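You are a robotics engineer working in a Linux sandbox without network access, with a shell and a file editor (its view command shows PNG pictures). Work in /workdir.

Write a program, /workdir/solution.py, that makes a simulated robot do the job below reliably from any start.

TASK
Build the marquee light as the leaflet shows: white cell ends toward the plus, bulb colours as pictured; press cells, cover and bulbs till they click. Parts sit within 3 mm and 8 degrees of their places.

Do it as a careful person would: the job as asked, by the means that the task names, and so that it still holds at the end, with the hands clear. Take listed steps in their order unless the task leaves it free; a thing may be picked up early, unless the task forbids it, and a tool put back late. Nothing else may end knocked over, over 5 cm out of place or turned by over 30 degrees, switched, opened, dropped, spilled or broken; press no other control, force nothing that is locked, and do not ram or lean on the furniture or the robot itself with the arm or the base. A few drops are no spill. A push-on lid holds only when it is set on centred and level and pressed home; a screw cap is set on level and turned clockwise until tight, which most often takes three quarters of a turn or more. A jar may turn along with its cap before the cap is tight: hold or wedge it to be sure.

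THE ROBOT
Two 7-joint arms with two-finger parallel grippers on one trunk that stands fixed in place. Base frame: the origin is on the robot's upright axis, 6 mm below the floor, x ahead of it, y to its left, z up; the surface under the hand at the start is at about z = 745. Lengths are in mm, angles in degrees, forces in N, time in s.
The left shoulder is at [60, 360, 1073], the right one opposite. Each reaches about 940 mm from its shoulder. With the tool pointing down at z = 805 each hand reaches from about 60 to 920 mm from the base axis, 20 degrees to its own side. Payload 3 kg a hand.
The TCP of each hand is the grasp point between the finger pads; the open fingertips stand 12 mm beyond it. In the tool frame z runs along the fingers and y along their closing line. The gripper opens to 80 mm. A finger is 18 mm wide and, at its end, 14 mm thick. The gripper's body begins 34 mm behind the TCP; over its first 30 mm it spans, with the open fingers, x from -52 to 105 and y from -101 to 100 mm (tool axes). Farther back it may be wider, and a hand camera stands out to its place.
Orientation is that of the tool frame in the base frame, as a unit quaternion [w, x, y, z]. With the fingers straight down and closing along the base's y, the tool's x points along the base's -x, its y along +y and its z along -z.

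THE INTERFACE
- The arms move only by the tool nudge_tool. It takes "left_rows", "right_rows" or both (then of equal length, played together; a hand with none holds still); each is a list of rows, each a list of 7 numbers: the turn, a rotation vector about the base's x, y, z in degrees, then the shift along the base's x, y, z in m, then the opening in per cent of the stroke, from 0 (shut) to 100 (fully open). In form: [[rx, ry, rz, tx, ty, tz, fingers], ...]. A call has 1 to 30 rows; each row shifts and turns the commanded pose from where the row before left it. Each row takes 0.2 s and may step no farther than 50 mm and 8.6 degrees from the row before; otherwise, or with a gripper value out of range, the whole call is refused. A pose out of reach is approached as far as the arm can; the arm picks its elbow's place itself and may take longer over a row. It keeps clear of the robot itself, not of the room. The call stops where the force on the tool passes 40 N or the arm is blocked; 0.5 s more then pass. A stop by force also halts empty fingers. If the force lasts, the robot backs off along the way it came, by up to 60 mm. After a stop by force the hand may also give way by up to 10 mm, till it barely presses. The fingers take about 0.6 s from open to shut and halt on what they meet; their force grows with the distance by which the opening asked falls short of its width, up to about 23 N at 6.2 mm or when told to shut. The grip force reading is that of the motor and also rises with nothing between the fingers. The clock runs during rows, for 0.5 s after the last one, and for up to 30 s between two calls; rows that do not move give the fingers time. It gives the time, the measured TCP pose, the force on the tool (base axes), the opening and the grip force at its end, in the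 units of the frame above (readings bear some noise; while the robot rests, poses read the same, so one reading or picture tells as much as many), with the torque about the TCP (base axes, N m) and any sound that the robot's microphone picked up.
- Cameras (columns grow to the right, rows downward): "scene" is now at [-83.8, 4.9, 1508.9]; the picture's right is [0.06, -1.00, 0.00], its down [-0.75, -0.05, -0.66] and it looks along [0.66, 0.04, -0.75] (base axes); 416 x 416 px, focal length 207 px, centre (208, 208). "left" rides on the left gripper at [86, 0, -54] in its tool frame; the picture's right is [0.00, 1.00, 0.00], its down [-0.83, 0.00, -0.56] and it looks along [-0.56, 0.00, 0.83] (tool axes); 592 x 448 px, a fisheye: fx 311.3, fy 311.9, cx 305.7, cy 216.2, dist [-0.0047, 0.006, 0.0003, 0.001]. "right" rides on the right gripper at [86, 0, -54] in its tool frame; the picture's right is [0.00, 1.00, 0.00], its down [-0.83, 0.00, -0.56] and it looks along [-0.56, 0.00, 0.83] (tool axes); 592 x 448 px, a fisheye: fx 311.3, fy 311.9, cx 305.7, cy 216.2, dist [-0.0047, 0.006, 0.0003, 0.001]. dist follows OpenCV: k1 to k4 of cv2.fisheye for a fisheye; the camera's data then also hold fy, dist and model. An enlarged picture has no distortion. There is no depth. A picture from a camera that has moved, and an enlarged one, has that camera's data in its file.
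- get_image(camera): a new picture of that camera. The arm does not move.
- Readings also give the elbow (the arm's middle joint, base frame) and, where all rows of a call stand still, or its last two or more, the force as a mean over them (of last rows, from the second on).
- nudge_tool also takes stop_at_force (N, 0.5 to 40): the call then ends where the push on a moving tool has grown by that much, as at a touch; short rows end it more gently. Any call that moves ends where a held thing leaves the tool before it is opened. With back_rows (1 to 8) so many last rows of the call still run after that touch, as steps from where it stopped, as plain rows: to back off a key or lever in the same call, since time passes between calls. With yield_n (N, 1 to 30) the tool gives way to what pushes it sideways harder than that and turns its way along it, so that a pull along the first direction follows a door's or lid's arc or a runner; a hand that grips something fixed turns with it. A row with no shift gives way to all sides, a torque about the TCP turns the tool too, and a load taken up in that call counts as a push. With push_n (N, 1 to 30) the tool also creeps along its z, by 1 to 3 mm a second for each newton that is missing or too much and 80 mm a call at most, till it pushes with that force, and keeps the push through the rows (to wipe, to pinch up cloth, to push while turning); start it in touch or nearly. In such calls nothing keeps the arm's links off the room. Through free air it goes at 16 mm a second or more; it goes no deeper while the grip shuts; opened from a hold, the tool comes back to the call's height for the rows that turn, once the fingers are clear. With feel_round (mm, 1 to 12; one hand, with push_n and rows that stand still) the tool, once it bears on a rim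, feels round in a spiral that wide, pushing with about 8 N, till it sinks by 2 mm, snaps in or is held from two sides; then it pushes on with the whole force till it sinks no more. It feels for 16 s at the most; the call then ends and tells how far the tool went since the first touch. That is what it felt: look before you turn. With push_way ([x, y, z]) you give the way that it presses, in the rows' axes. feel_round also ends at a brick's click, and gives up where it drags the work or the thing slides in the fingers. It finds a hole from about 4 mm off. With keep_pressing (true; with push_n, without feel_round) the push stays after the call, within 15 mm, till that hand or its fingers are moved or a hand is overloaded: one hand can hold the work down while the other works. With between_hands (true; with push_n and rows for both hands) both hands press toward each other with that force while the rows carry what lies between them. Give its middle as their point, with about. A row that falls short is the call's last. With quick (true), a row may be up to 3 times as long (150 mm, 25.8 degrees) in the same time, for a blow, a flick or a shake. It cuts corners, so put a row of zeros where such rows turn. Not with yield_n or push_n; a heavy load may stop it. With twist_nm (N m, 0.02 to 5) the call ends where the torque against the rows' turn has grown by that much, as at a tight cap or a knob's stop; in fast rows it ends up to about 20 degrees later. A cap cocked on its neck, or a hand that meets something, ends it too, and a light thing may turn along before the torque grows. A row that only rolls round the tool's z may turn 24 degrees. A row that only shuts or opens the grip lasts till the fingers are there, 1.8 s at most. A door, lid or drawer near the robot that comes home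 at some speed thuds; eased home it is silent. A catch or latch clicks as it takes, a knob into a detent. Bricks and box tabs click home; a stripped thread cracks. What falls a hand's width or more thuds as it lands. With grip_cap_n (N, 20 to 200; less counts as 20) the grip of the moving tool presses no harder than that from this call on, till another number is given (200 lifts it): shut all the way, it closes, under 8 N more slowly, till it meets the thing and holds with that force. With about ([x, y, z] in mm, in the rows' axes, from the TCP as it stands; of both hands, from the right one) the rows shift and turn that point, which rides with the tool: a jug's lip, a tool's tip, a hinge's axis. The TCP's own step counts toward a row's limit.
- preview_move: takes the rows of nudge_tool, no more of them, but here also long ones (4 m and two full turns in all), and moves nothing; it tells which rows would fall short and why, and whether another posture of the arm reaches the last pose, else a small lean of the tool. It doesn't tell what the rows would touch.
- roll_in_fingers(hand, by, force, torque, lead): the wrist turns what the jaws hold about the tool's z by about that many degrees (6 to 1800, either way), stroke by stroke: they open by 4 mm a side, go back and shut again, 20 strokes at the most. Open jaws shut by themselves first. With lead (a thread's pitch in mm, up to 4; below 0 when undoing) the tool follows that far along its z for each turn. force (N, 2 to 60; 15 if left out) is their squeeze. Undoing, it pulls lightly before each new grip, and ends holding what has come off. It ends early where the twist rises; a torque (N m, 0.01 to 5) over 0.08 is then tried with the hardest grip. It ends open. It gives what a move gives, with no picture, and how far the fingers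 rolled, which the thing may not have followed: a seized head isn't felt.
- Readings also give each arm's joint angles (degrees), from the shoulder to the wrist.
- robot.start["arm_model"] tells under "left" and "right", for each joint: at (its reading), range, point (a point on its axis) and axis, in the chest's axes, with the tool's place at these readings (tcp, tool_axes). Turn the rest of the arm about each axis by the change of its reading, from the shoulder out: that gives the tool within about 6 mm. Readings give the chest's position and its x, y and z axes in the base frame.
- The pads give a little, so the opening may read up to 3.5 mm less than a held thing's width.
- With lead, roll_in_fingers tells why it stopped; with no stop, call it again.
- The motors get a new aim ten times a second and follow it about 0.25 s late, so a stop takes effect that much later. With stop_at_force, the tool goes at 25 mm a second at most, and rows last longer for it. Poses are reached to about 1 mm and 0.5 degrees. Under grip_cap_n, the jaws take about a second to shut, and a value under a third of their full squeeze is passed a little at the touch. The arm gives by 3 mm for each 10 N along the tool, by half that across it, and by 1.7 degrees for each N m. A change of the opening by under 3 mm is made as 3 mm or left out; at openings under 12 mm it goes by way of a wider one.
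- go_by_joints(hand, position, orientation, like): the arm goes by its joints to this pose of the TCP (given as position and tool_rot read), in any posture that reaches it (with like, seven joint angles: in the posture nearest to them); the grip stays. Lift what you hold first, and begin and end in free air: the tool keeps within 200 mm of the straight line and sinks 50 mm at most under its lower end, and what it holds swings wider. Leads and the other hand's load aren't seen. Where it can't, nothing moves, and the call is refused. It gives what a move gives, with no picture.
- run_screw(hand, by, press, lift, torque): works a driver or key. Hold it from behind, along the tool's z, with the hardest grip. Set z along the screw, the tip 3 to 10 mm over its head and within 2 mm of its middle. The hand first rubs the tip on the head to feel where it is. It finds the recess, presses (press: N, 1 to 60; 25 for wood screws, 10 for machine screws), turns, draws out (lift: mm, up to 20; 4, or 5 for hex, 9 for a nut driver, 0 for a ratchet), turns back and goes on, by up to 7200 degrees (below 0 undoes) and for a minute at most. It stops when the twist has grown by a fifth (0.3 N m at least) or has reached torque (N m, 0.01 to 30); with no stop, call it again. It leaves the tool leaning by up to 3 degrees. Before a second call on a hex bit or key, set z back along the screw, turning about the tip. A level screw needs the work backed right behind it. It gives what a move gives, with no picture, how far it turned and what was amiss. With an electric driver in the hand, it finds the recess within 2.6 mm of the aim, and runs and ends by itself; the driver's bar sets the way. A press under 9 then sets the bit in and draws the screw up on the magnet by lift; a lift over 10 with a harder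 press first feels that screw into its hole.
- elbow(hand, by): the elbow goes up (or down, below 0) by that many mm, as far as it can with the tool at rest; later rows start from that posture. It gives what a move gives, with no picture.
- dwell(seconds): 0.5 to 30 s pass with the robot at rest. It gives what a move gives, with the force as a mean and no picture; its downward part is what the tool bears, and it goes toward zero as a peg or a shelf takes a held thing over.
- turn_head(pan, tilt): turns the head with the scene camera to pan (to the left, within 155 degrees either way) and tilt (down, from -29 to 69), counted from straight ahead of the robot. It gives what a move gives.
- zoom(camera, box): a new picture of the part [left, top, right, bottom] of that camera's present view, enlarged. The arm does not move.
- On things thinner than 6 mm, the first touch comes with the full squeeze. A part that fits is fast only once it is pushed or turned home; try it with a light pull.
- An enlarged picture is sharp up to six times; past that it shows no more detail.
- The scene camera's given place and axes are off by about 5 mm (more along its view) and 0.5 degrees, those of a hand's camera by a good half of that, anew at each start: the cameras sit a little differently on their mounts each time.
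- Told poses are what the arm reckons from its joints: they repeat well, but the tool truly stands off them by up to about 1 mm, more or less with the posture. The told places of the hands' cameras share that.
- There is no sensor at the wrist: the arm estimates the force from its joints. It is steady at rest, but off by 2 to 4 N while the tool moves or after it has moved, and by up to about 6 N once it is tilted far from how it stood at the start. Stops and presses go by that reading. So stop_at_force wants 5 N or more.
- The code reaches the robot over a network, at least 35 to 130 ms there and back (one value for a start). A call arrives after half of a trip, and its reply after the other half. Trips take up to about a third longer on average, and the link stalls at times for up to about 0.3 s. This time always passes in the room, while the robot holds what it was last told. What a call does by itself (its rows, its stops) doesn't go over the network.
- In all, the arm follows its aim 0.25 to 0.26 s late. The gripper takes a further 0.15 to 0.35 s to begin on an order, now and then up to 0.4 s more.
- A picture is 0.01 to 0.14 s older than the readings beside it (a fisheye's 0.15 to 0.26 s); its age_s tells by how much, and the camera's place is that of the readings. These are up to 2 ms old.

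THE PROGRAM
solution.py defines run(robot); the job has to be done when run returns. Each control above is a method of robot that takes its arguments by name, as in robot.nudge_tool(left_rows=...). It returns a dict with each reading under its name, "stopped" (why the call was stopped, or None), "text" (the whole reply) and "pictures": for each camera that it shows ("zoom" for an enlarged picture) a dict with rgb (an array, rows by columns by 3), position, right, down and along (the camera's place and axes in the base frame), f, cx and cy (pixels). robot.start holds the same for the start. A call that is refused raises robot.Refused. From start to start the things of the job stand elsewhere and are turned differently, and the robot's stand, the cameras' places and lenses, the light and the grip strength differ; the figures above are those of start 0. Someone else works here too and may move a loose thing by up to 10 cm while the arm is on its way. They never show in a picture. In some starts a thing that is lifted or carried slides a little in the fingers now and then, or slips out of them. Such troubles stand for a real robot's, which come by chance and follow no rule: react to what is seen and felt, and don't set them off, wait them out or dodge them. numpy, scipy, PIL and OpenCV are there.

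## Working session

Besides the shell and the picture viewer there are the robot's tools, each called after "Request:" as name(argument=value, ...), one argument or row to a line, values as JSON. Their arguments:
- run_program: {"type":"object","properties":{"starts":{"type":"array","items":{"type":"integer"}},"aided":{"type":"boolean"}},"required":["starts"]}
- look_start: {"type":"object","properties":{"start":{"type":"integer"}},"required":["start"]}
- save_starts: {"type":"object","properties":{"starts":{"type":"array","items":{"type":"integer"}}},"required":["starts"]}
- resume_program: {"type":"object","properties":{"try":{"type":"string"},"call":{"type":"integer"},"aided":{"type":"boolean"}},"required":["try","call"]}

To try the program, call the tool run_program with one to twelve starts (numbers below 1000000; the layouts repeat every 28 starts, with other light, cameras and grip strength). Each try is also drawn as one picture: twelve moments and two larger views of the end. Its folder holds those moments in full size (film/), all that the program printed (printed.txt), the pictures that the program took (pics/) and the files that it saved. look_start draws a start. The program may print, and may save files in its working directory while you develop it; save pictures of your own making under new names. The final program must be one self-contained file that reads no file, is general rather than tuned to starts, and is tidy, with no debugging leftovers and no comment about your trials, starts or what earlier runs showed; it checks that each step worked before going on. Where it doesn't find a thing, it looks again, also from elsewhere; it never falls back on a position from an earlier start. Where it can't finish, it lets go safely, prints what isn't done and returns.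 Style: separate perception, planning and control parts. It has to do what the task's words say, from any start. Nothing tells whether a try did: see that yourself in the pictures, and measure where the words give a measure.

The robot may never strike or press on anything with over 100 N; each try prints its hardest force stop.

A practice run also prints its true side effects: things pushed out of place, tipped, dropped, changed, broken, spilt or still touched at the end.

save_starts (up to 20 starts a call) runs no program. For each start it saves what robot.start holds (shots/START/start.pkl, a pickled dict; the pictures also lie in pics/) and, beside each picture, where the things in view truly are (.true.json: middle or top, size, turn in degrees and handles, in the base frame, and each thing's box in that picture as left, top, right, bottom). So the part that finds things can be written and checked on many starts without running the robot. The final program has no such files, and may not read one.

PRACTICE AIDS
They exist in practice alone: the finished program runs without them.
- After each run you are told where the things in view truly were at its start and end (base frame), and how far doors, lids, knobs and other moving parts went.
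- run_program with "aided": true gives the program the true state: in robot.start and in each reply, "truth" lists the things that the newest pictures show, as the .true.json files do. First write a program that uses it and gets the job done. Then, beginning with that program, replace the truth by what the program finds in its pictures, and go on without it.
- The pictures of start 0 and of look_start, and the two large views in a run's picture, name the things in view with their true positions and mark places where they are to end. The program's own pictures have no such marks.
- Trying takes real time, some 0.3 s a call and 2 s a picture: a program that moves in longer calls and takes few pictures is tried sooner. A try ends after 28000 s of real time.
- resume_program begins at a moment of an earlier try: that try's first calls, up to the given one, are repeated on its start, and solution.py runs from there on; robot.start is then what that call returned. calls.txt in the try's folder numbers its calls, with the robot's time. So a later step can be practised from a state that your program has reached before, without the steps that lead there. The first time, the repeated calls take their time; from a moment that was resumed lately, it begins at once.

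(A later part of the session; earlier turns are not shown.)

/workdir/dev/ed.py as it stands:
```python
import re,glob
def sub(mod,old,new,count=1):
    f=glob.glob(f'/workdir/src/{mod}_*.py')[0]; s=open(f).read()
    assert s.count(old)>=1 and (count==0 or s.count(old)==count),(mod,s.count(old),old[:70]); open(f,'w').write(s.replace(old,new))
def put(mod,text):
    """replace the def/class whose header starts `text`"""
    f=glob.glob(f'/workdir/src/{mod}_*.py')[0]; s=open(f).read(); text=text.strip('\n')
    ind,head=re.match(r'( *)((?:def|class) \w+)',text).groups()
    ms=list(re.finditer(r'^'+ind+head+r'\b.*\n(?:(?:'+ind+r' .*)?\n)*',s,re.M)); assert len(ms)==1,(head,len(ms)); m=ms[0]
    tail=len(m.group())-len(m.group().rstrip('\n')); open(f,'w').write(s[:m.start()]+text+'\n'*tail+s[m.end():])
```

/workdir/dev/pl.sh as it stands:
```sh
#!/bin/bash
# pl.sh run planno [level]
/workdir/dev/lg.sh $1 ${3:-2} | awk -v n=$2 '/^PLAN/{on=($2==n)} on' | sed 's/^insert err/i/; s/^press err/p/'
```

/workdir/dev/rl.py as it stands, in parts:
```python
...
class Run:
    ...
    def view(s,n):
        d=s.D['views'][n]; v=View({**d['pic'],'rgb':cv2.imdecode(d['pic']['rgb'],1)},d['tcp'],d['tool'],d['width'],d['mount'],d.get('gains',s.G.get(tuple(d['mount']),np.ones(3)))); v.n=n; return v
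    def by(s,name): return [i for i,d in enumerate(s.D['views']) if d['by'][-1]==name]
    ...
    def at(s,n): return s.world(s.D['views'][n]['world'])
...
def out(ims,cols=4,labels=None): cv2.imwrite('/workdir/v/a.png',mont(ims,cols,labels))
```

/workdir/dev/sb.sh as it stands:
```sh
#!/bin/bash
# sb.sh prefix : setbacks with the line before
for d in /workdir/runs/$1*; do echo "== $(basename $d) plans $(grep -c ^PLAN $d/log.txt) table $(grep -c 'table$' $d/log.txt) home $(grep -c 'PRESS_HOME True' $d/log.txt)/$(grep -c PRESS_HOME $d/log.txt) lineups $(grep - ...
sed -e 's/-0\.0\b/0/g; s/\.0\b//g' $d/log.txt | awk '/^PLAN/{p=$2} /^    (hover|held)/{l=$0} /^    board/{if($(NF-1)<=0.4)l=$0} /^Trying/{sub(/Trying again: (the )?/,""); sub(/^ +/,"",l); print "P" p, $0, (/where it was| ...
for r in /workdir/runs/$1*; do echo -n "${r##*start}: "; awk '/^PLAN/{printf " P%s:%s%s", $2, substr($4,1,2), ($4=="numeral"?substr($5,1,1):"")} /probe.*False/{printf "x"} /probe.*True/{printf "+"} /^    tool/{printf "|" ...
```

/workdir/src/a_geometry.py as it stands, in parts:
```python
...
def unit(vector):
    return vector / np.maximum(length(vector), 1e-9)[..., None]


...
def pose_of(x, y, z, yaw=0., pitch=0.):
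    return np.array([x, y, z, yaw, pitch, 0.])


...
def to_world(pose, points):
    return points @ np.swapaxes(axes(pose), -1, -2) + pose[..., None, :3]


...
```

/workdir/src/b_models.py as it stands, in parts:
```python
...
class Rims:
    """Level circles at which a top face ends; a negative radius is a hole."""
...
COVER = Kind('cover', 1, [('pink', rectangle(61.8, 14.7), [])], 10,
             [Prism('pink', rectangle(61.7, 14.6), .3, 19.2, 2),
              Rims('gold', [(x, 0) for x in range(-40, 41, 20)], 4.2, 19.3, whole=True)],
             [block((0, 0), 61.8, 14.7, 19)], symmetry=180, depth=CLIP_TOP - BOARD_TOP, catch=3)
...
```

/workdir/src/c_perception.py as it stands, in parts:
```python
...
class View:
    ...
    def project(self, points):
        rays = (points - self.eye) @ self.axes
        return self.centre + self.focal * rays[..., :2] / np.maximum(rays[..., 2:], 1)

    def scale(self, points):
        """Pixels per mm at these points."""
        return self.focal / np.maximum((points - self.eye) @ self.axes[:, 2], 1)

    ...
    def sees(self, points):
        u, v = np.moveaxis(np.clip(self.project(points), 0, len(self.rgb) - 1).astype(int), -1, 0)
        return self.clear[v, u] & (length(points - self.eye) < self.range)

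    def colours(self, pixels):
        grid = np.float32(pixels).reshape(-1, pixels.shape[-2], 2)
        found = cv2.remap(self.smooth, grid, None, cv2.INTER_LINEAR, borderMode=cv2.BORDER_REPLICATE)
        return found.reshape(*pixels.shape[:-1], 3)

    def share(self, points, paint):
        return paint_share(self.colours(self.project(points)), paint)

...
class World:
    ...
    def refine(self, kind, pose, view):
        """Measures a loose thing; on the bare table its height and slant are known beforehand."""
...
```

Request:
run_program(
  starts=[30,3,5,6,8,9,10,11],
  aided=true,
)

```text
start 30: the program ran to its end; ended at 1394 s after 881 calls; force stops 0; side effects: none; picture: runs/023_start30/film.png
truly, at the start (base frame, mm): marquee board middle [649.0, 193.0, 759.0], turned 87.0 degrees; gold numeral one middle [641.0, 558.0, 750.0], turned -91.0 degrees; gold numeral five middle [568.0, 418.0, 750.0], turned 81.0 degrees; pink globe bulb middle [693.0, -256.0, 753.0], turned 174.0 degrees; yellow globe bulb middle [800.0, 116.0, 753.0], turned 154.0 degrees; teal globe bulb middle [532.0, -151.0, 753.0], turned 100.0 degrees; pink globe bulb middle [636.0, -234.0, 753.0], turned 37.0 degrees; yellow globe bulb middle [913.0, -99.0, 753.0], turned -3.0 degrees; teal globe bulb middle [410.0, -92.0, 753.0], turned 87.0 degrees; pink globe bulb middle [844.0, -193.0, 753.0], turned 28.0 degrees; yellow globe bulb middle [448.0, 35.0, 753.0], turned -158.0 degrees; teal globe bulb middle [466.0, -172.0, 753.0], turned 11.0 degrees; pink globe bulb middle [783.0, -174.0, 753.0], turned 15.0 degrees; yellow globe bulb middle [787.0, 26.0, 753.0], turned 47.0 degrees; teal globe bulb middle [472.0, 101.0, 753.0], turned -138.0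 degrees; light cell middle [827.0, -112.0, 751.0], turned -50.0 degrees
truly, at the end (base frame, mm): marquee board middle [646.0, 194.0, 759.0], turned 87.0 degrees; gold numeral one middle [621.0, 113.0, 766.0], turned 88.0 degrees; gold numeral five middle [626.0, 245.0, 766.0], turned 87.0 degrees; pink globe bulb middle [652.0, 279.0, 779.0], turned -111.0 degrees; yellow globe bulb middle [600.0, 124.0, 779.0], turned 153.0 degrees; teal globe bulb middle [644.0, 122.0, 779.0], turned 169.0 degrees; pink globe bulb middle [687.0, 121.0, 779.0], turned 135.0 degrees; yellow globe bulb middle [689.0, 252.0, 779.0], turned 88.0 degrees; teal globe bulb middle [612.0, 258.0, 779.0], turned -123.0 degrees; pink globe bulb middle [561.0, 212.0, 779.0], turned -169.0 degrees; yellow globe bulb middle [613.0, 211.0, 779.0], turned 95.0 degrees; teal globe bulb middle [679.0, 206.0, 779.0], turned 86.0 degrees; pink globe bulb middle [557.0, 126.0, 779.0], turned 158.0 degrees; yellow globe bulb middle [564.0, 286.0, 779.0], turned 72.0 degrees; teal globe bulb middle [562.0, 249.0, 779.0], turned -123.0 degrees; light cell middle [734.0, 161.0, 767.0], turned 87.0 degrees

start 3: the program ran to its end; ended at 1490 s after 940 calls; force stops 1, the hardest at 40 N; side effects: none; picture: runs/023_start3/film.png
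truly, at the start (base frame, mm): marquee board middle [597.0, 289.0, 755.0], turned -86.0 degrees; gold numeral one middle [641.0, 756.0, 746.0], turned -121.0 degrees; gold numeral five middle [638.0, 542.0, 746.0], turned 64.0 degrees; pink globe bulb middle [494.0, -24.0, 749.0], turned 172.0 degrees; yellow globe bulb middle [828.0, 24.0, 749.0], turned -3.0 degrees; teal globe bulb middle [711.0, -138.0, 749.0], turned 16.0 degrees; pink globe bulb middle [549.0, -156.0, 749.0], turned 105.0 degrees; yellow globe bulb middle [445.0, -65.0, 749.0], turned -63.0 degrees; teal globe bulb middle [762.0, 130.0, 749.0], turned 18.0 degrees; pink globe bulb middle [422.0, 52.0, 749.0], turned -41.0 degrees; yellow globe bulb middle [770.0, 80.0, 749.0], turned 126.0 degrees; teal globe bulb middle [686.0, -217.0, 749.0], turned -12.0 degrees; pink globe bulb middle [512.0, -89.0, 749.0], turned -43.0 degrees; yellow globe bulb middle [567.0, -66.0, 749.0], turned -54.0 degrees; teal globe bulb middle [770.0, 224.0, 749.0], turned 146.0 degrees; light cell middle [633.0, -135.0, 747.0], turned -179.0 degrees
truly, at the end (base frame, mm): marquee board middle [583.0, 291.0, 755.0], turned -86.0 degrees; gold numeral one middle [599.0, 376.0, 762.0], turned -86.0 degrees; gold numeral five middle [608.0, 244.0, 762.0], turned -86.0 degrees; pink globe bulb middle [664.0, 369.0, 775.0], turned -8.0 degrees; yellow globe bulb middle [675.0, 210.0, 775.0], turned -28.0 degrees; teal globe bulb middle [625.0, 232.0, 775.0], turned 59.0 degrees; pink globe bulb middle [670.0, 284.0, 775.0], turned 27.0 degrees; yellow globe bulb middle [618.0, 279.0, 775.0], turned -145.0 degrees; teal globe bulb middle [673.0, 247.0, 775.0], turned 84.0 degrees; pink globe bulb middle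 [587.0, 206.0, 775.0], turned -87.0 degrees; yellow globe bulb middle [547.0, 229.0, 775.0], turned -164.0 degrees; teal globe bulb middle [551.0, 276.0, 775.0], turned 27.0 degrees; pink globe bulb middle [534.0, 360.0, 775.0], turned -119.0 degrees; yellow globe bulb middle [621.0, 366.0, 775.0], turned -54.0 degrees; teal globe bulb middle [577.0, 363.0, 775.0], turned 3.0 degrees; light cell middle [491.0, 314.0, 763.0], turned -86.0 degrees

start 5: the program ran to its end; ended at 1314 s after 845 calls; force stops 1, the hardest at 40 N; side effects: none; picture: runs/023_start5/film.png
truly, at the start (base frame, mm): marquee board middle [559.0, 341.0, 756.0], turned -152.0 degrees; gold numeral one middle [514.0, 713.0, 747.0], turned 165.0 degrees; gold numeral five middle [697.0, 677.0, 747.0], turned -148.0 degrees; pink globe bulb middle [848.0, 204.0, 750.0], turned -16.0 degrees; yellow globe bulb middle [791.0, 405.0, 750.0], turned 171.0 degrees; teal globe bulb middle [494.0, 114.0, 750.0], turned -172.0 degrees; pink globe bulb middle [723.0, 145.0, 762.0], turned -75.0 degrees; yellow globe bulb middle [734.0, -44.0, 750.0], turned 152.0 degrees; teal globe bulb middle [564.0, 48.0, 750.0], turned 113.0 degrees; pink globe bulb middle [789.0, -20.0, 750.0], turned -20.0 degrees; yellow globe bulb middle [613.0, -91.0, 750.0], turned -59.0 degrees; teal globe bulb middle [751.0, 312.0, 750.0], turned -165.0 degrees; pink globe bulb middle [825.0, 273.0, 750.0], turned -38.0 degrees; yellow globe bulb middle [627.0, 67.0, 750.0], turned -11.0 degrees; teal globe bulb middle [828.0, 340.0, 750.0], turned -165.0 degrees; light cell middle [612.0, -12.0, 748.0], turned -116.0 degrees
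truly, at the end (base frame, mm): marquee board middle [557.0, 341.0, 756.0], turned -152.0 degrees; gold numeral one middle [639.0, 361.0, 763.0], turned -152.0 degrees; gold numeral five middle [523.0, 299.0, 763.0], turned -152.0 degrees; pink globe bulb middle [585.0, 258.0, 776.0], turned -139.0 degrees; yellow globe bulb middle [641.0, 337.0, 776.0], turned 81.0 degrees; teal globe bulb middle [620.0, 376.0, 776.0], turned 95.0 degrees; pink globe bulb middle [600.0, 413.0, 776.0], turned -173.0 degrees; yellow globe bulb middle [560.0, 304.0, 776.0], turned -109.0 degrees; teal globe bulb middle [530.0, 364.0, 776.0], turned 16.0 degrees; pink globe bulb middle [661.0, 299.0, 776.0], turned 75.0 degrees; yellow globe bulb middle [485.0, 348.0, 776.0], turned -134.0 degrees; teal globe bulb middle [552.0, 241.0, 776.0], turned -121.0 degrees; pink globe bulb middle [481.0, 303.0, 776.0], turned -44.0 degrees; yellow globe bulb middle [520.0, 223.0, 776.0], turned -153.0 degrees; teal globe bulb middle [519.0, 279.0, 776.0], turned -2.0 degrees; light cell middle [540.0, 434.0, 764.0], turned -152.0 degrees

start 6: the program ran to its end; ended at 1359 s after 896 calls; force stops 0; side effects: none; picture: runs/023_start6/film.png
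truly, at the start (base frame, mm): marquee board middle [591.0, 363.0, 746.0], turned -77.0 degrees; gold numeral one middle [449.0, 816.0, 737.0], turned -142.0 degrees; gold numeral five middle [583.0, 621.0, 737.0], turned -94.0 degrees; pink globe bulb middle [800.0, 208.0, 740.0], turned 129.0 degrees; yellow globe bulb middle [760.0, 371.0, 740.0], turned -4.0 degrees; teal globe bulb middle [773.0, -34.0, 740.0], turned 22.0 degrees; pink globe bulb middle [494.0, -51.0, 740.0], turned -132.0 degrees; yellow globe bulb middle [578.0, -93.0, 740.0], turned -115.0 degrees; teal globe bulb middle [702.0, 225.0, 740.0], turned 61.0 degrees; pink globe bulb middle [433.0, 208.0, 740.0], turned -155.0 degrees; yellow globe bulb middle [463.0, 142.0, 740.0], turned -32.0 degrees; teal globe bulb middle [801.0, 314.0, 740.0], turned 87.0 degrees; pink globe bulb middle [638.0, -111.0, 740.0], turned -130.0 degrees; yellow globe bulb middle [741.0, -113.0, 740.0], turned 82.0 degrees; teal globe bulb middle [827.0, 56.0, 740.0], turned -127.0 degrees; light cell middle [397.0, 429.0, 738.0], turned -89.0 degrees
truly, at the end (base frame, mm): marquee board middle [590.0, 363.0, 746.0], turned -77.0 degrees; gold numeral one middle [593.0, 449.0, 753.0], turned -78.0 degrees; gold numeral five middle [621.0, 320.0, 753.0], turned -78.0 degrees; pink globe bulb middle [658.0, 452.0, 766.0], turned -11.0 degrees; yellow globe bulb middle [616.0, 443.0, 766.0], turned -11.0 degrees; teal globe bulb middle [561.0, 343.0, 766.0], turned 42.0 degrees; pink globe bulb middle [677.0, 368.0, 766.0], turned 29.0 degrees; yellow globe bulb middle [693.0, 296.0, 766.0], turned -20.0 degrees; teal globe bulb middle [573.0, 433.0, 766.0], turned -45.0 degrees; pink globe bulb middle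 [531.0, 424.0, 766.0], turned 38.0 degrees; yellow globe bulb middle [564.0, 296.0, 766.0], turned -150.0 degrees; teal globe bulb middle [685.0, 332.0, 766.0], turned 67.0 degrees; pink globe bulb middle [606.0, 280.0, 766.0], turned -15.0 degrees; yellow globe bulb middle [626.0, 356.0, 766.0], turned 0.0 degrees; teal globe bulb middle [640.0, 311.0, 766.0], turned 72.0 degrees; light cell middle [496.0, 372.0, 754.0], turned -78.0 degrees

start 8: the program ran to its end; ended at 1335 s after 856 calls; force stops 0; side effects: none; picture: runs/023_start8/film.png
truly, at the start (base frame, mm): marquee board middle [666.0, 202.0, 751.0], turned 11.0 degrees; gold numeral one middle [613.0, 651.0, 742.0], turned 75.0 degrees; gold numeral five middle [495.0, 407.0, 742.0], turned 87.0 degrees; pink globe bulb middle [593.0, -282.0, 745.0], turned -53.0 degrees; yellow globe bulb middle [606.0, 10.0, 757.0], turned -86.0 degrees; teal globe bulb middle [608.0, -189.0, 745.0], turned 50.0 degrees; pink globe bulb middle [412.0, 7.0, 745.0], turned 142.0 degrees; yellow globe bulb middle [460.0, -148.0, 745.0], turned 56.0 degrees; teal globe bulb middle [883.0, -188.0, 745.0], turned -136.0 degrees; pink globe bulb middle [609.0, -37.0, 757.0], turned -86.0 degrees; yellow globe bulb middle [825.0, -26.0, 745.0], turned -148.0 degrees; teal globe bulb middle [425.0, -54.0, 745.0], turned 68.0 degrees; pink globe bulb middle [800.0, -84.0, 745.0], turned -38.0 degrees; yellow globe bulb middle [730.0, -215.0, 745.0], turned -85.0 degrees; teal globe bulb middle [441.0, 51.0, 745.0], turned -5.0 degrees; light cell middle [495.0, 50.0, 743.0], turned -79.0 degrees
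truly, at the end (base frame, mm): marquee board middle [662.0, 201.0, 751.0], turned 11.0 degrees; gold numeral one middle [576.0, 205.0, 758.0], turned 11.0 degrees; gold numeral five middle [705.0, 232.0, 758.0], turned 11.0 degrees; pink globe bulb middle [745.0, 216.0, 771.0], turned 70.0 degrees; yellow globe bulb middle [582.0, 229.0, 771.0], turned -33.0 degrees; teal globe bulb middle [681.0, 172.0, 771.0], turned -127.0 degrees; pink globe bulb middle [658.0, 288.0, 771.0], turned 22.0 degrees; yellow globe bulb middle [670.0, 238.0, 771.0], turned 24.0 degrees; teal globe bulb middle [715.0, 250.0, 771.0], turned 160.0 degrees; pink globe bulb middle [574.0, 271.0, 771.0], turned -120.0 degrees; yellow globe bulb middle [731.0, 303.0, 771.0], turned 24.0 degrees; teal globe bulb middle [694.0, 296.0, 771.0], turned 0.0 degrees; pink globe bulb middle [600.0, 144.0, 771.0], turned 151.0 degrees; yellow globe bulb middle [728.0, 174.0, 771.0], turned -124.0 degrees; teal globe bulb middle [591.0, 186.0, 771.0], turned -103.0 degrees; light cell middle [708.0, 119.0, 759.0], turned 11.0 degrees

start 9: the program ran to its end; ended at 1899 s after 1270 calls; force stops 0; side effects: none; picture: runs/023_start9/film.png
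truly, at the start (base frame, mm): marquee board middle [668.0, 156.0, 750.0], turned -91.0 degrees; gold numeral one middle [539.0, 445.0, 741.0], turned -39.0 degrees; gold numeral five middle [726.0, 397.0, 741.0], turned 86.0 degrees; pink globe bulb middle [803.0, -322.0, 745.0], turned 178.0 degrees; yellow globe bulb middle [463.0, 134.0, 745.0], turned -114.0 degrees; teal globe bulb middle [687.0, -13.0, 745.0], turned -47.0 degrees; pink globe bulb middle [822.0, -86.0, 745.0], turned 56.0 degrees; yellow globe bulb middle [505.0, -224.0, 745.0], turned 1.0 degrees; teal globe bulb middle [831.0, 161.0, 745.0], turned 132.0 degrees; pink globe bulb middle [859.0, 81.0, 745.0], turned 73.0 degrees; yellow globe bulb middle [705.0, -337.0, 745.0], turned -35.0 degrees; teal globe bulb middle [493.0, -149.0, 745.0], turned -120.0 degrees; pink globe bulb middle [857.0, 1.0, 745.0], turned -60.0 degrees; yellow globe bulb middle [791.0, -248.0, 745.0], turned 16.0 degrees; teal globe bulb middle [844.0, -162.0, 745.0], turned -44.0 degrees; light cell middle [561.0, -2.0, 742.0], turned -24.0 degrees
truly, at the end (base frame, mm): marquee board middle [666.0, 154.0, 750.0], turned -92.0 degrees; gold numeral one middle [689.0, 235.0, 757.0], turned -92.0 degrees; gold numeral five middle [686.0, 104.0, 757.0], turned -92.0 degrees; pink globe bulb middle [751.0, 137.0, 771.0], turned 53.0 degrees; yellow globe bulb middle [624.0, 95.0, 771.0], turned -169.0 degrees; teal globe bulb middle [667.0, 226.0, 771.0], turned -14.0 degrees; pink globe bulb middle [661.0, 69.0, 771.0], turned 176.0 degrees; yellow globe bulb middle [711.0, 224.0, 771.0], turned 28.0 degrees; teal globe bulb middle [750.0, 100.0, 771.0], turned 37.0 degrees; pink globe bulb middle [754.0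, 223.0, 771.0], turned 47.0 degrees; yellow globe bulb middle [699.0, 138.0, 771.0], turned -171.0 degrees; teal globe bulb middle [701.0, 90.0, 771.0], turned -144.0 degrees; pink globe bulb middle [624.0, 227.0, 771.0], turned -72.0 degrees; yellow globe bulb middle [749.0, 63.0, 771.0], turned -154.0 degrees; teal globe bulb middle [632.0, 141.0, 771.0], turned -90.0 degrees; light cell middle [576.0, 185.0, 759.0], turned -91.0 degrees

start 10: the program ran to its end; ended at 1284 s after 892 calls; force stops 0; side effects: none; picture: runs/023_start10/film.png
truly, at the start (base frame, mm): marquee board middle [660.0, -3.0, 760.0], turned -104.0 degrees; gold numeral one middle [710.0, 387.0, 751.0], turned 57.0 degrees; gold numeral five middle [789.0, 192.0, 751.0], turned 82.0 degrees; pink globe bulb middle [540.0, -154.0, 755.0], turned 125.0 degrees; yellow globe bulb middle [586.0, -454.0, 755.0], turned -105.0 degrees; teal globe bulb middle [805.0, -267.0, 755.0], turned -154.0 degrees; pink globe bulb middle [495.0, -297.0, 755.0], turned 91.0 degrees; yellow globe bulb middle [430.0, -286.0, 755.0], turned -102.0 degrees; teal globe bulb middle [644.0, -476.0, 755.0], turned -104.0 degrees; pink globe bulb middle [819.0, -38.0, 755.0], turned 137.0 degrees; yellow globe bulb middle [898.0, -337.0, 755.0], turned 35.0 degrees; teal globe bulb middle [799.0, -437.0, 755.0], turned 133.0 degrees; pink globe bulb middle [455.0, -145.0, 755.0], turned 17.0 degrees; yellow globe bulb middle [845.0, -165.0, 755.0], turned 162.0 degrees; teal globe bulb middle [462.0, -393.0, 755.0], turned 17.0 degrees; light cell middle [499.0, 3.0, 753.0], turned -68.0 degrees
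truly, at the end (base frame, mm): marquee board middle [655.0, -3.0, 760.0], turned -104.0 degrees; gold numeral one middle [696.0, 73.0, 767.0], turned -104.0 degrees; gold numeral five middle [664.0, -55.0, 767.0], turned -104.0 degrees; pink globe bulb middle [630.0, 78.0, 781.0], turned -70.0 degrees; yellow globe bulb middle [602.0, -50.0, 781.0], turned -75.0 degrees; teal globe bulb middle [672.0, 68.0, 781.0], turned 119.0 degrees; pink globe bulb middle [632.0, -84.0, 781.0], turned 179.0 degrees; yellow globe bulb middle [717.0, -109.0, 781.0], turned -116.0 degrees; teal globe bulb middle [620.0, -7.0, 781.0], turned -106.0 degrees; pink globe bulb middle [756.0, 46.0, 781.0], turned -170.0 degrees; yellow globe bulb middle [685.0, -25.0, 781.0], turned 143.0 degrees; teal globe bulb middle [676.0, -72.0, 781.0], turned -170.0 degrees; pink globe bulb middle [735.0, -37.0, 781.0], turned 97.0 degrees; yellow globe bulb middle [715.0, 57.0, 781.0], turned 137.0 degrees; teal globe bulb middle [726.0, -73.0, 781.0], turned -67.0 degrees; light cell middle [561.0, -9.0, 769.0], turned -104.0 degrees

start 11: the program ran to its end; ended at 1592 s after 1025 calls; force stops 0; side effects: none; picture: runs/023_start11/film.png
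truly, at the start (base frame, mm): marquee board middle [649.0, 127.0, 761.0], turned -92.0 degrees; gold numeral one middle [590.0, 587.0, 752.0], turned 142.0 degrees; gold numeral five middle [733.0, 378.0, 752.0], turned 76.0 degrees; pink globe bulb middle [853.0, -28.0, 756.0], turned -161.0 degrees; yellow globe bulb middle [745.0, -356.0, 756.0], turned 65.0 degrees; teal globe bulb middle [592.0, -59.0, 756.0], turned -154.0 degrees; pink globe bulb middle [670.0, -396.0, 756.0], turned -129.0 degrees; yellow globe bulb middle [845.0, 72.0, 755.0], turned -90.0 degrees; teal globe bulb middle [481.0, -116.0, 756.0], turned -28.0 degrees; pink globe bulb middle [802.0, -64.0, 756.0], turned -31.0 degrees; yellow globe bulb middle [695.0, -58.0, 756.0], turned 13.0 degrees; teal globe bulb middle [657.0, -331.0, 756.0], turned 139.0 degrees; pink globe bulb middle [535.0, -219.0, 756.0], turned 167.0 degrees; yellow globe bulb middle [490.0, -4.0, 756.0], turned -47.0 degrees; teal globe bulb middle [845.0, 136.0, 756.0], turned -46.0 degrees; light cell middle [519.0, -118.0, 753.0], turned 81.0 degrees
truly, at the end (base frame, mm): marquee board middle [647.0, 126.0, 761.0], turned -92.0 degrees; gold numeral one middle [672.0, 208.0, 768.0], turned -92.0 degrees; gold numeral five middle [667.0, 76.0, 768.0], turned -92.0 degrees; pink globe bulb middle [736.0, 195.0, 782.0], turned 35.0 degrees; yellow globe bulb middle [681.0, 110.0, 782.0], turned -92.0 degrees; teal globe bulb middle [731.0, 72.0, 782.0], turned -130.0 degrees; pink globe bulb middle [642.0, 41.0, 782.0], turned -93.0 degrees; yellow globe bulb middle [605.0, 68.0, 782.0], turned 179.0 degrees; teal globe bulb middle [682.0, 62.0, 782.0], turned -157.0 degrees; pink globe bulb middle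 [606.0, 199.0, 782.0], turned 168.0 degrees; yellow globe bulb middle [693.0, 196.0, 782.0], turned -38.0 degrees; teal globe bulb middle [614.0, 114.0, 782.0], turned -93.0 degrees; pink globe bulb middle [733.0, 109.0, 782.0], turned -142.0 degrees; yellow globe bulb middle [730.0, 35.0, 782.0], turned -91.0 degrees; teal globe bulb middle [649.0, 198.0, 782.0], turned -36.0 degrees; light cell middle [558.0, 158.0, 769.0], turned -92.0 degrees
```

```bash
cd /workdir; dev/sb.sh 023
```

```text
== 023_start10 plans 21 table 4 home 1/1 lineups 17 missed 11 daring 0
All parts are in their places.
END sim 1284 real 1411 cpu 67
== 023_start11 plans 22 table 4 home 7/7 lineups 17 missed 1 daring 0
P3 cover is not where it was hover v32 [0 0 0 0 0 0] 0.00
All parts are in their places.
END sim 1592 real 1635 cpu 69
== 023_start3 plans 23 table 3 home 1/1 lineups 18 missed 3 daring 0
P0    ! 156.3 None  the force on the tool passed its limit at 40 [506 311.3 768] [1.1 1.3 0.3] 21.8
P0 stopped in row 2 (left hand): the force on the tool passed its limit at 40 N (the readings are from after the stop); the commanded pose is now the 
P2    ! 237.8 pop None [506.1 313.8 843.5] [0.1 -1.4 -1.8] 12.8
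P2 board is no longer where it was board v33 [0 0 0 0] 0.27 z738.7
P6 numeral one has shifted in the fingers held v57 [0.9 1 1.9] [1.1 1.7 3.6] 0.38 w 34.6
P6    ! 459.7 None  the force on the tool changed by as much as  [531.2 477.8 758.7] [-2.2 -0.5 4.4] 34.6
All parts are in their places.
END sim 1490 real 1493 cpu 67
== 023_start30 plans 21 table 3 home 2/2 lineups 17 missed 0 daring 0
P5    ! 396.8 thud  the held thing left the tool; the commanded  [670.8 366.6 849.2] [-0.3 1.5 -1.2] 0
P5 stopped in row 9 (left hand): the held thing left the tool; the commanded pose is now the measured one 
All parts are in their places.
END sim 1394 real 1406 cpu 63
== 023_start5 plans 21 table 4 home 3/3 lineups 17 missed 0 daring 0
P16    ! 1073.5 None  the force on the tool passed its limit at 40 [549 236.1 784.3] [-0.8 0.2 1.8] 20.8
All parts are in their places.
END sim 1314 real 1368 cpu 58
== 023_start6 plans 25 table 6 home 0/0 lineups 17 missed 4 daring 0
P0    ! 108.4 None  the held thing left the tool; the commanded  [396.4 429.5 807.7] [0.5 0.1 -1] 0
P0 stopped in row 5 (left hand): the held thing left the tool; the commanded pose is now the measured one 
P1    ! 139.6 None  the held thing left the tool; the commanded  [423.7 418.6 835.1] [-0.8 0.4 -0.7] 0
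P1 stopped in row 3 (left hand): the held thing left the tool; the commanded pose is now the measured one 
All parts are in their places.
END sim 1358 real 1346 cpu 74
== 023_start8 plans 19 table 2 home 1/1 lineups 17 missed 3 daring 0
All parts are in their places.
END sim 1335 real 1382 cpu 55
== 023_start9 plans 25 table 5 home 2/2 lineups 20 missed 47 daring 0
SURVEY 67.8 {'cover': 0}
SURVEY 223.6 {'cover': 0}
P2 cover does not go in 
P20 teal bulb does not go in 
P23 teal bulb does not go in 
All parts are in their places.
END sim 1899 real 1996 cpu 90
10: P2:co|x+ P6:pi|x+ P17:te|xx+ P19:te|xxxxxxx+ 11: P19:te|x+ 3: P9:pi|x+ P15:ye|x+ P20:te|x+ 30: 5: 6: P11:pi|x+ P19:te|xxx+ 8: P7:pi|x+ P11:ye|x+ P15:te|x+ 9: P2:co|xxxxxxxxxxxxx P9:pi|xxx+ P15:ye|x+ P18:te|x+ P20:te|xxxxxxxxxxxxx P23:te|xxxxxxxxxxxxx P24:te|xxx+ 
```

```bash
cd /workdir && cat dev/lg.sh; sed -n 4,62p runs/023_start3/log.txt | cut -c1-190; echo; dev/pl.sh 023_start5 16 | cut -c1-190
```

```text
#!/bin/bash
# lg.sh run [level]
f=/workdir/runs/$1/log.txt
sed -e 's/-0\.0\b/0/g; s/\.0\b//g' $f | { case ${2:-1} in 0) grep -v "^    [^!]\|^PLAN\|snap None\|^CAL";; 1) grep -v "^      \|^    tool\|^CAL";; *) cat;; esac; } | sed 's/^ *//' | cut -c1-140
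    board v16 [-0.0 -0.1 0.3 -0.1] 0.97 z738.7
PLAN 0 105.1 cell [633.9 -136.1 745.4 181.2 -0.0 0.0] left c=3.5 r=759 [0.0 0.0 0.0 0.0 0.0 5.5 1.0] -> [505.8 312.4 768.9 -86.5 0.0 0.0] [-28.9 -90.2]
    hover v18 [-1.3 0.6 0.1 -0.0 0.0 -0.0] 0.76
    board v19 [0.2 -0.4 0.6 0.0] 0.91 z739.2
    held v21 [0.5 0.4 -0.9] [-0.3 -0.6 0.0] 0.83 w 12.8
    tool [505.6 311.3 768.5 -86.2 0.6 -0.0]
       insert err [-0.1 0.0 -0.0] z 9.5 F [0.0 -2.2 -2.0] 12.8
       insert err [-0.1 -0.1 -0.5] z 7.7 F [-0.4 -2.4 -1.6] 12.8
       insert err [-0.2 -0.3 0.1] z 6.9 F [-0.5 -2.4 -1.6] 12.8
       insert err [-0.1 -0.3 1.0] z 6.5 F [-0.7 -2.9 0.6] 12.8
    probe [505.6 311.3] True
       press err [0.6 -0.2 1.2] z 5.7 F [-1.0 -3.3 2.1] 12.8
       press err [1.0 -0.3 2.8] z 5.0 F [-0.1 -2.2 6.8] 12.8
       press err [1.2 -0.3 2.8] z 2.8 F [1.6 -4.1 3.8] 12.8
    ! 154.2 snap None [505.5 311.3 768.7] [3.0 -2.5 6.9] 12.8
       press err [1.6 -0.2 3.9] z 0.2 F [3.0 -2.5 6.9] 12.8
       press err [0.4 -0.0 1.5] z 0.2 F [1.4 -1.2 2.9] 12.8
    ! 156.3 None  the force on the tool passed its limit at 40 [506.0 311.3 768.0] [1.1 1.3 0.3] 21.8
Trying again: stopped in row 2 (left hand): the force on the tool passed its limit at 40 N (the readings are from after the stop); the commanded pose is now the measured one
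    board v22 [-0.6 0.4 -0.7 -0.1] 0.96 z738.5
PLAN 1 170.3 cell [466.6 -188.0 745.6 144.1 0.0 -0.0] left c=3.4 r=682 [0.0 0.0 0.0 0.0 0.0 5.5 1.0] -> [508.8 254.7 768.7 -86.6 0.0 0.0] [28.9 -90.2]
    hover v24 [-1.0 0.3 0.1 -0.0 -0.0 -0.0] 0.85
    board v25 [0.4 -0.0 0.5 0.1] 0.98 z739.0
    held v27 [0.7 0.1 -0.4] [-0.2 -0.1 -0.1] 0.84 w 12.9
    tool [509.2 253.9 768.9 -86.3 0.1 0.1]
       insert err [-0.2 0.1 0.0] z 9.5 F [0.6 0.1 -0.4] 12.9
       insert err [-0.1 -0.2 0.4] z 8.5 F [1.5 0.2 -0.3] 12.9
       insert err [-0.0 -0.1 0.2] z 7.0 F [1.6 0.8 -0.1] 12.9
       insert err [-0.0 -0.2 1.1] z 6.6 F [1.3 0.6 2.0] 12.9
    probe [509.2 253.9] True
       press err [0.2 -0.3 1.2] z 5.8 F [2.6 2.0 3.8] 12.9
       press err [0.7 -0.3 2.7] z 5.0 F [2.2 2.3 5.3] 12.9
    ! 206.7 snap None [509.1 253.7 770.6] [2.9 2.0 4.0] 12.9
       press err [1.2 -0.5 1.7] z 1.7 F [2.9 2.0 4.0] 12.9
       press err [0.1 -0.3 0.6] z 0.8 F [1.1 1.2 2.6] 12.8
    board v28 [0.1 0.3 -0.3 -0.1] 0.95 z738.7
PLAN 2 222.0 cell [506.9 313.3 760.0 272.9 0.1 -0.0] left c=5.6 r=449 [0.0 0.0 0.0 180.0 36.0 5.5 1.0] -> [505.9 313.2 771.7 93.4 36.1 -0.0] [-28.9 -90.2]
    hover v30 [-1.9 -0.8 2.6 1.8 1.3 -0.0] 0.78
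    ! 237.8 pop None [506.1 313.8 843.5] [0.1 -1.4 -1.8] 12.8
    board v31 [0.0 0.0 0.0 0.0] 0.17 z738.7
    board v33 [0.0 0.0 0.0 0.0] 0.27 z738.7
    board v33 [-0.1 -0.1 -0.3 0.0] 0.94 z738.2
Trying again: the board is no longer where it was
    board v34 [0.1 0.4 0.4 -0.1] 0.96 z738.6
PLAN 3 277.1 cell [557.3 455.1 745.6 179.2 0.0 -0.0] left c=3.4 r=506 [0.0 0.0 0.0 180.0 0.0 5.5 1.0] -> [493.4 314.5 768.8 94.1 -0.0 -0.0] [-28.9 -90.2]
    hover v36 [-1.0 0.1 0.0 0.2 -0.0 -0.0] 0.72
    board v37 [-0.1 -0.7 0.8 -0.0] 0.99 z739.4
    held v39 [0.8 0.1 -1.1] [0.2 0.2 -0.1] 0.94 w 12.9
    tool [493.3 314.7 768.5 93.9 0.2 -0.1]
       insert err [-0.0 -0.1 0.1] z 9.6 F [-0.2 1.4 -1.4] 12.9
       insert err [-0.0 0.0 0.2] z 8.4 F [0.3 1.2 -1.2] 12.9
       insert err [-0.2 -0.1 0.6] z 7.4 F [0.2 -0.1 -0.7] 12.9
       insert err [-0.1 -0.1 1.6] z 7.1 F [-0.3 0.7 1.3] 12.9
    probe [493.3 314.7] True
       press err [0.7 -0.3 1.1] z 6.2 F [-0.3 0.9 2.8] 12.9
       press err [1.0 -0.4 3.2] z 5.9 F [0.1 1.3 5.9] 12.9
       press err [1.2 -0.5 3.3] z 4.2 F [-0.1 1.2 5.5] 12.9
    ! 308.4 snap None [493.1 314.6 769.2] [3.2 0.4 3.0] 12.9
       press err [1.4 -0.3 3.0] z 0.7 F [3.2 0.4 3.0] 12.9

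PLAN 16 1036.5 teal bulb [756.4 314.8 750.4 196.1 16 0] left c=4.1 r=698 [0 0 0 0 -24 2.5 1] -> [549.2 236.5 782.8 -121.9 50 0] [51 86]
hover v107 [-1 -0.3 -0.1 -1 0 0] 1.00
board v108 [0 -0.1 0 -0.1] 0.86 z739.3
held v110 [0.1 -0.1 0.5] [0 0 0.4] 0.88 w 20.8
tool [549 235.9 783 -121.9 50 -0.4]
i [0 -0.2 -0.1] z 10.4 F [-1.7 0.5 0.8] 20.8
i [0.1 -0.1 0.2] z 7.7 F [-1.2 0.9 1.4] 20.8
i [0.2 -0.2 -0.7] z 3.8 F [-1.3 0.2 0.9] 20.8
i [0.4 0 1] z 2.5 F [-1.8 1 5] 20.8
probe [549 235.9] True
p [0.9 -0.2 2] z 2.5 F [0.3 1.4 6.9] 20.8
p [1.4 -0.3 3.3] z 2.3 F [0 2.7 12.7] 20.8
p [1.8 -0.4 4.9] z 2.2 F [-0.7 3.2 16.6] 20.8
! 1073.5 None  the force on the tool passed its limit at 40 [549 236.1 784.3] [-0.8 0.2 1.8] 20.8
board v111 [0.3 0.2 0.9 0] 0.90 z740.2
check v111 teal bulb 0.80 [0.2 1.7 0 0.4 0 0] True
p [0.5 0.1 1.9] z 23.4 F [-0.1 -0.7 6.1] 0
p [1.1 0.1 3.4] z 23.3 F [-0.8 -1.3 9.4] 0
p [1.8 0 4.9] z 23.2 F [-1 -1.4 11.9] 0
p [2.1 -0.3 6.4] z 23.1 F [-0.7 -0.9 15.7] 0
p [2.6 -0.8 7.6] z 22.7 F [-0.9 -0.8 17.6] 0
! 1101.2 snap None [552.2 241.4 805.1] [0.6 -0.2 19.9] 0
p [2.5 -0.5 8.9] z 22.1 F [0.6 -0.2 19.9] 0
p [0.5 0.1 1.6] z 22.2 F [-1.3 -1 6.1] 0
PRESS_HOME True
board v112 [-0.1 0.1 -0.9 0] 0.87 z739.3
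```

```bash
cd /workdir && ls runs/023_start3; grep -n "15[3-7]\.[0-9]" runs/023_start3/calls.txt | cut -c1-250 | head; echo; dev/pl.sh 023_start9 2 1 | cut -c1-190 | head -40;  dev/pl.sh 023_start9 2 | sed -n 6,14p; dev/pl.sh 023_start9 3 1
```

```text
calls.txt
data.pkl
film
film.png
log.txt
pics
printed.txt
solution.py
top.jpg
81:81 153.2 s nudge_tool
82:82 154.2 s nudge_tool
83:83 155.0 s nudge_tool
84:84 156.3 s nudge_tool
736:736 1154.0 s nudge_tool
737:737 1154.1 s zoom
738:738 1155.5 s nudge_tool

PLAN 2 277 cover [487.2 -302.5 733.6 150.2 0 0] right c=1.9 r=431 [0 0 10 180 0 5.5 1] -> [577.4 157.6 766.4 88.8 0 0] [0 -90.2]
hover v46 [-0.5 -0.3 0.7 0 0 0] 0.97
board v47 [0.7 1.8 0.2 0.9] 0.38 z733.4
held v49 [-0.1 -0.3 -0.2] [0.1 0.3 0] 1.00 w 28.1
probe [577.8 157.9] False
probe [577.8 159] False
probe [577.8 156.8] False
probe [577.8 160.1] False
probe [577.8 155.7] False
probe [576.8 158.5] False
probe [578.8 158.5] False
probe [576.8 157.4] False
probe [578.8 157.4] False
probe [576.9 159.6] False
probe [578.8 159.6] False
probe [576.8 156.3] False
probe [578.7 156.3] False
Trying again: the cover does not go in
board v50 [-1 -1.9 -0.1 -0.7] 0.96 z733.3
i [0 0.1 2.5] z 12 F [-1.8 0 6.7] 28.1
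i [0.2 -0.2 0.2] z 14.2 F [-0.3 0.2 -0.7] 28.1
probe [577.8 157.9] False
i [0 0 2.6] z 12.1 F [-0.9 -1.2 5.7] 28.1
i [0 0 0.2] z 14.2 F [0.2 -0.6 -0.3] 28.1
probe [577.8 159] False
i [0.6 0.9 2.8] z 12.3 F [-1 -1.3 5.9] 28.1
i [-0.3 -0.5 -1.3] z 12.7 F [0.2 0.9 0.3] 28.1
probe [577.8 156.8] False
PLAN 3 393.9 cover [498.6 255.1 733.4 79.5 0 0] left c=1.9 r=451 [0 0 10 180 0 5.5 1] -> [577.1 157 766.5 -91 0 0] [0 -90.2]
hover v52 [-0.7 -0.3 0.4 0 0 0] 0.87
board v53 [0 -0.5 0.5 0] 0.99 z733.8
held v55 [-0.1 0.2 0.3] [-0.1 0.3 -0.1] 0.87 w 28.1
probe [576.9 156.5] True
! 425.5 snap None [576.5 156.7 767.3] [1.3 -1.6 16] 28.1
board v56 [0.1 0.4 -0.5 -0.1] 0.96 z733.4
```

View /workdir/runs/023_start9/top.jpg

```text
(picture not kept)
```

```bash
cd /workdir && grep ^CAL runs/023_start9/log.txt; awk '/^PLAN/{s=($0~/left/)?"L":"R"; printf "\nP%s %s %s", $2,s,$4} /^    board/{printf " b%s%s,%s,%s,%s %s",$2,$3,$4,$5,$6,$7} /probe.*False/{printf "x"} /probe.*True/{printf "+"}' runs/023_start9/log.txt; cd dev; cat > t39.py <<'E'
from rl import *
R=Run('023_start9'); p=pose_of(487.2,-302.5,733.6,150.2); ims=[]
for i in R.by('survey'):
    v=R.view(i); W=R.at(i)
    if v.sees(p[:3]):
        q,s=W.refine(COVER,p,v); c=v.project(p[:3]+[0,0,19]); print(i,q-p,'%.2f'%s,v.share(to_world(p,np.array([[10.,8,19],[-10,-8,19],[30,9,19]])),'pink'),v.colours(v.project(to_world(p,np.array([[10.,8,19]])))),unit(v.eye-p[:3])[2].round(2))
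        s=int(160*v.scale(p[:3])); ims.append(cv2.resize(cv2.getRectSubPix(v.rgb[...,::-1].copy(),(s,s),tuple(c.tolist())),(200,200)))
out(ims,6)
E
python3 t39.py
```

```text
CAL [-0.4, -1.25, 2.25, -0.05, -0.05, -0.36] [668.0 156.9 734.6 268.8 0.0 -0.0]
CAL [-1.34, 0.47, -1.32, 0.24, 0.0, 0.12] [668.0 155.9 733.2 268.6 0.0 -0.0]
 bv16[-0.4,0.5,-0.5,-0.0] 0.96
P0 L cell bv19[0.1,-1.3,0.8,0.2] 0.81+ bv22[-0.3,0.7,-0.6,0.1] 0.95
P1 L cell bv25[0.2,-0.7,0.8,0.0] 0.99+ bv28[0.1,0.6,-0.4,-0.1] 0.96
P2 R cover bv47[0.7,1.8,0.2,0.9] 0.38xxxxxxxxxxxxx bv50[-1.0,-1.9,-0.1,-0.7] 0.96
P3 L cover bv53[-0.0,-0.5,0.5,0.0] 0.99+ bv56[0.1,0.4,-0.5,-0.1] 0.96
P4 L numeral bv59[0.3,0.4,0.4,0.1] 0.81+ bv62[-0.0,-0.4,-0.7,0.1] 0.88
P5 L numeral bv65[0.4,-0.3,0.5,-0.1] 0.70+ bv68[-0.5,-0.1,-0.7,-0.0] 0.88
P6 L pink
P7 L pink bv73[-0.9,-0.9,0.8,-0.1] 0.49+ bv76[1.1,1.4,0.3,0.1] 0.89
P8 L pink
P9 L pink bv81[-0.5,-0.6,0.1,-0.0] 0.84xxx+ bv84[0.7,0.2,-0.8,0.0] 0.89
P10 R pink bv87[-0.9,-0.3,1.1,0.2] 0.70+ bv90[0.4,0.1,-1.3,-0.4] 0.87 bv91[0.2,-0.1,-0.3,0.0] 0.87
P11 R pink
P12 L pink bv96[-1.1,-0.4,0.7,-0.0] 0.52+ bv99[1.5,0.5,-0.1,0.1] 0.85
P13 L yellow bv102[-0.5,0.4,0.6,-0.0] 0.82+ bv105[-0.9,0.2,-1.6,-0.1] 0.86 bv106[-0.0,-0.4,0.4,-0.0] 0.86
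P14 L yellow bv110[-1.0,-0.4,0.6,-0.1] 0.65+ bv113[1.0,0.7,-0.1,0.1] 0.82
P15 R yellow bv116[0.5,-0.0,1.2,-0.0] 0.73x+ bv119[0.1,-0.4,-1.5,-0.0] 0.85
P16 R yellow bv122[0.2,-0.3,1.1,0.3] 0.68+ bv125[-0.4,0.6,-1.0,-0.3] 0.84
P17 L teal
P18 L teal bv130[-1.5,-0.6,0.3,-0.1] 0.73x+ bv133[1.1,-0.0,-0.5,0.0] 0.86
P19 L teal
P20 L teal bv138[-0.4,0.0,0.6,-0.2] 0.59xxxxxxxxxxxxx bv141[0.6,0.4,-0.7,0.2] 0.85
P21 R teal bv144[0.2,-0.2,1.9,0.2] 0.72+ bv147[-0.2,-0.8,-1.2,-0.4] 0.86
P22 R teal bv150[-0.7,1.0,1.2,0.7] 0.72+ bv153[-0.1,-0.8,-1.8,-0.7] 0.86
P23 L teal bv156[0.0,-0.3,0.8,-0.2] 0.66xxxxxxxxxxxxx bv159[0.4,0.2,-0.6,0.2] 0.89
P24 L teal bv162[-0.8,-0.5,0.1,0.2] 0.75xxx+ bv165[0.5,0.3,0.0,-0.3] 0.8913 [-0.7  -0.33  0.01 -0.3   0.    0.  ] 0.52 [1. 1. 1.] [[232.61 164.33 173.82]] 0.85
15 [-0.41  0.36  0.07  0.01 -0.    0.  ] 0.49 [1.   1.   0.94] [[251.96 184.44 195.96]] 0.97
34 [ 1.07 -0.7   0.03 -0.29 -0.    0.  ] 0.54 [1. 1. 1.] [[220.78 155.5  163.71]] 0.85
36 [-0.83  0.1   0.05  0.02 -0.    0.  ] 0.49 [1. 1. 1.] [[244.5  176.66 186.43]] 0.97
38 [-0.78 -0.38 -0.    0.02 -0.    0.  ] 0.59 [1. 1. 1.] [[250.81 177.62 188.28]] 0.97
```

View /workdir/v/a.png

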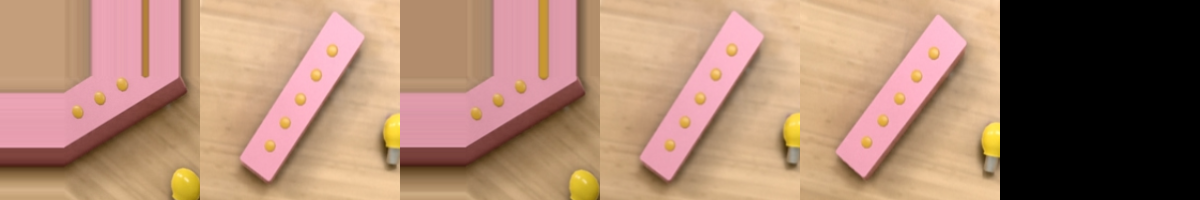

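```bash
cd /workdir/dev && python3 - <<'E'
from ed import *
sub('b',"Rims('gold', [(x, 0)","Rims('glossy gold', [(x, 0)")
E
python3 t39.py | cut -c1-60; for n in 9 20 21 23 24; do ./pl.sh 023_start9 $n | grep -v "^[ip] " | awk '!/False/||c++<1' | cut -c1-190; done; ./pl.sh 023_start9 23 | grep -B2 "^probe" | grep "^i" | awk 'NR%2==1'
```

```text
13 [-0.75 -0.29  0.02 -0.22  0.    0.  ] 0.58 [1. 1. 1.] [[2
15 [-0.42  0.41  0.11  0.02 -0.    0.  ] 0.75 [1.   1.   0.9
34 [ 1.03 -0.68  0.04 -0.24 -0.    0.  ] 0.60 [1. 1. 1.] [[2
36 [-0.85  0.16  0.08  0.02 -0.    0.  ] 0.75 [1. 1. 1.] [[2
38 [-0.8  -0.34  0.01  0.02 -0.    0.  ] 0.77 [1. 1. 1.] [[2
PLAN 9 674.8 pink bulb [507.5 85.4 744.6 73.5 16 0] left c=0 r=525 [0 0 0 180 50 2.5 1] -> [629.3 226.4 780.1 154.9 -24 0] [-72 -44]
hover v80 [-0.4 0.3 0 0.8 0 0] 1.00
board v81 [-0.5 -0.6 0.1 0] 0.84 z734
held v83 [0.2 -0.5 0.8] [0 0 -0.2] 1.00 w 20.2
tool [628.8 225.2 781 154.9 -24 -0.2]
probe [628.8 225.2] False
probe [625.4 226.9] True
! 724.4 snap None [627 226.5 781.2] [4.3 0.7 15.3] 20.2
board v84 [0.7 0.2 -0.8 0] 0.89 z733.2
PLAN 20 1415.6 teal bulb [506.4 145.5 744.1 72.4 16 0] left c=0.2 r=495 [0 0 0 180 50 2.5 1] -> [752.7 105.8 778.9 -109.5 -24 0] [51 86]
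hover v137 [-1 0.4 0 0.5 0 0] 1.00
board v138 [-0.4 0 0.6 -0.2] 0.59 z733.3
held v140 [0.1 -0.4 0.5] [-0.1 0 -0.3] 0.88 w 20.2
tool [752.6 105.6 780 -109.5 -24 -0.3]
probe [752.6 105.6] False
Trying again: the teal bulb does not go in
board v141 [0.6 0.4 -0.7 0.2] 0.85 z732.6
PLAN 21 1540.6 teal bulb [496.6 -143.9 744 238.5 16 0] right c=1.6 r=489 [0 0 0 180 40 2.5 1] -> [697.7 88.9 778 34.6 -34 0] [62.2 36.9]
hover v143 [0 0.6 0 0.9 0 0] 1.00
board v144 [0.2 -0.2 1.9 0.2] 0.72 z734.5
held v146 [0 0.1 0.3] [-0.1 0 0.5] 0.95 w 20.6
tool [698.1 88.7 780.2 34.8 -34 0.5]
probe [698.1 88.7] True
! 1591.8 snap None [698.2 88.8 781] [9.3 8.7 19.4] 20.6
board v147 [-0.2 -0.8 -1.2 -0.4] 0.86 z733.4
PLAN 23 1695.6 teal bulb [499 270 744.5 40.8 16 0] left c=0 r=446 [0 0 0 180 50 2.5 1] -> [752 105.3 779 -109.6 -24 0] [51 86]
hover v155 [-0.9 0.1 0 0.1 0 0] 1.00
board v156 [0 -0.3 0.8 -0.2] 0.66 z733.6
held v158 [0 -0.2 0] [0 0 -0.7] 0.85 w 19.9
tool [752.1 104.7 779.8 -109.7 -24 -0.7]
probe [752.1 104.7] False
Trying again: the teal bulb does not go in
board v159 [0.4 0.2 -0.6 0.2] 0.89 z733
PLAN 24 1826.2 teal bulb [500.4 271.9 744.4 38.2 16 0] left c=3 r=447 [0 0 0 180 50 2.5 1] -> [752.4 105.2 779.2 -109.6 -24 0] [51 86]
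hover v161 [-1 1.1 0 -0.8 0 0] 0.99
board v162 [-0.8 -0.5 0.1 0.2] 0.75 z733.1
held v164 [0.1 -0.5 0.8] [-0.1 0 0] 0.90 w 20.2
tool [752.3 105 780 -109.3 -24 0]
probe [752.3 105] False
probe [751 101.4] True
! 1880.2 snap None [750.2 102.8 780.5] [5.5 -1.4 21] 20.2
board v165 [0.5 0.3 0 -0.3] 0.89 z733.1
All parts are in their places.
END sim 1899 real 1996 cpu 90
i [0.3 -1.1 4.8] z 12.3 F [-3.5 1.7 9.3] 19.9
i [-0.9 -1.2 2.7] z 10.2 F [-3.5 -1.6 5.5] 19.9
i [0.3 -0.6 4.9] z 12.4 F [-3 0.9 8.8] 19.9
i [0.1 0.5 2.7] z 10.2 F [-2.1 0.9 5.9] 19.9
i [1 0.4 5.3] z 12.8 F [-2.3 0.8 10.5] 19.9
i [0.7 0.4 5] z 12.5 F [0.3 0.6 9.7] 19.9
i [-0.4 0.1 4.5] z 12 F [-1.3 1.2 10.2] 19.9
i [0.2 0 5.1] z 12.6 F [-2.8 2.1 9.9] 19.9
i [0.4 0.1 4.8] z 12.3 F [-1.2 -0.8 9.5] 19.9
i [0.3 0.4 4.5] z 12 F [-1.3 0.3 8.3] 19.9
i [-0.1 -0.9 2.7] z 10.2 F [4.2 -3.1 4.1] 19.9
i [-0.1 0.1 5.1] z 12.6 F [-2.3 0.8 9.7] 19.9
i [0 0 5] z 12.5 F [-2.1 0.1 10.8] 19.9
```

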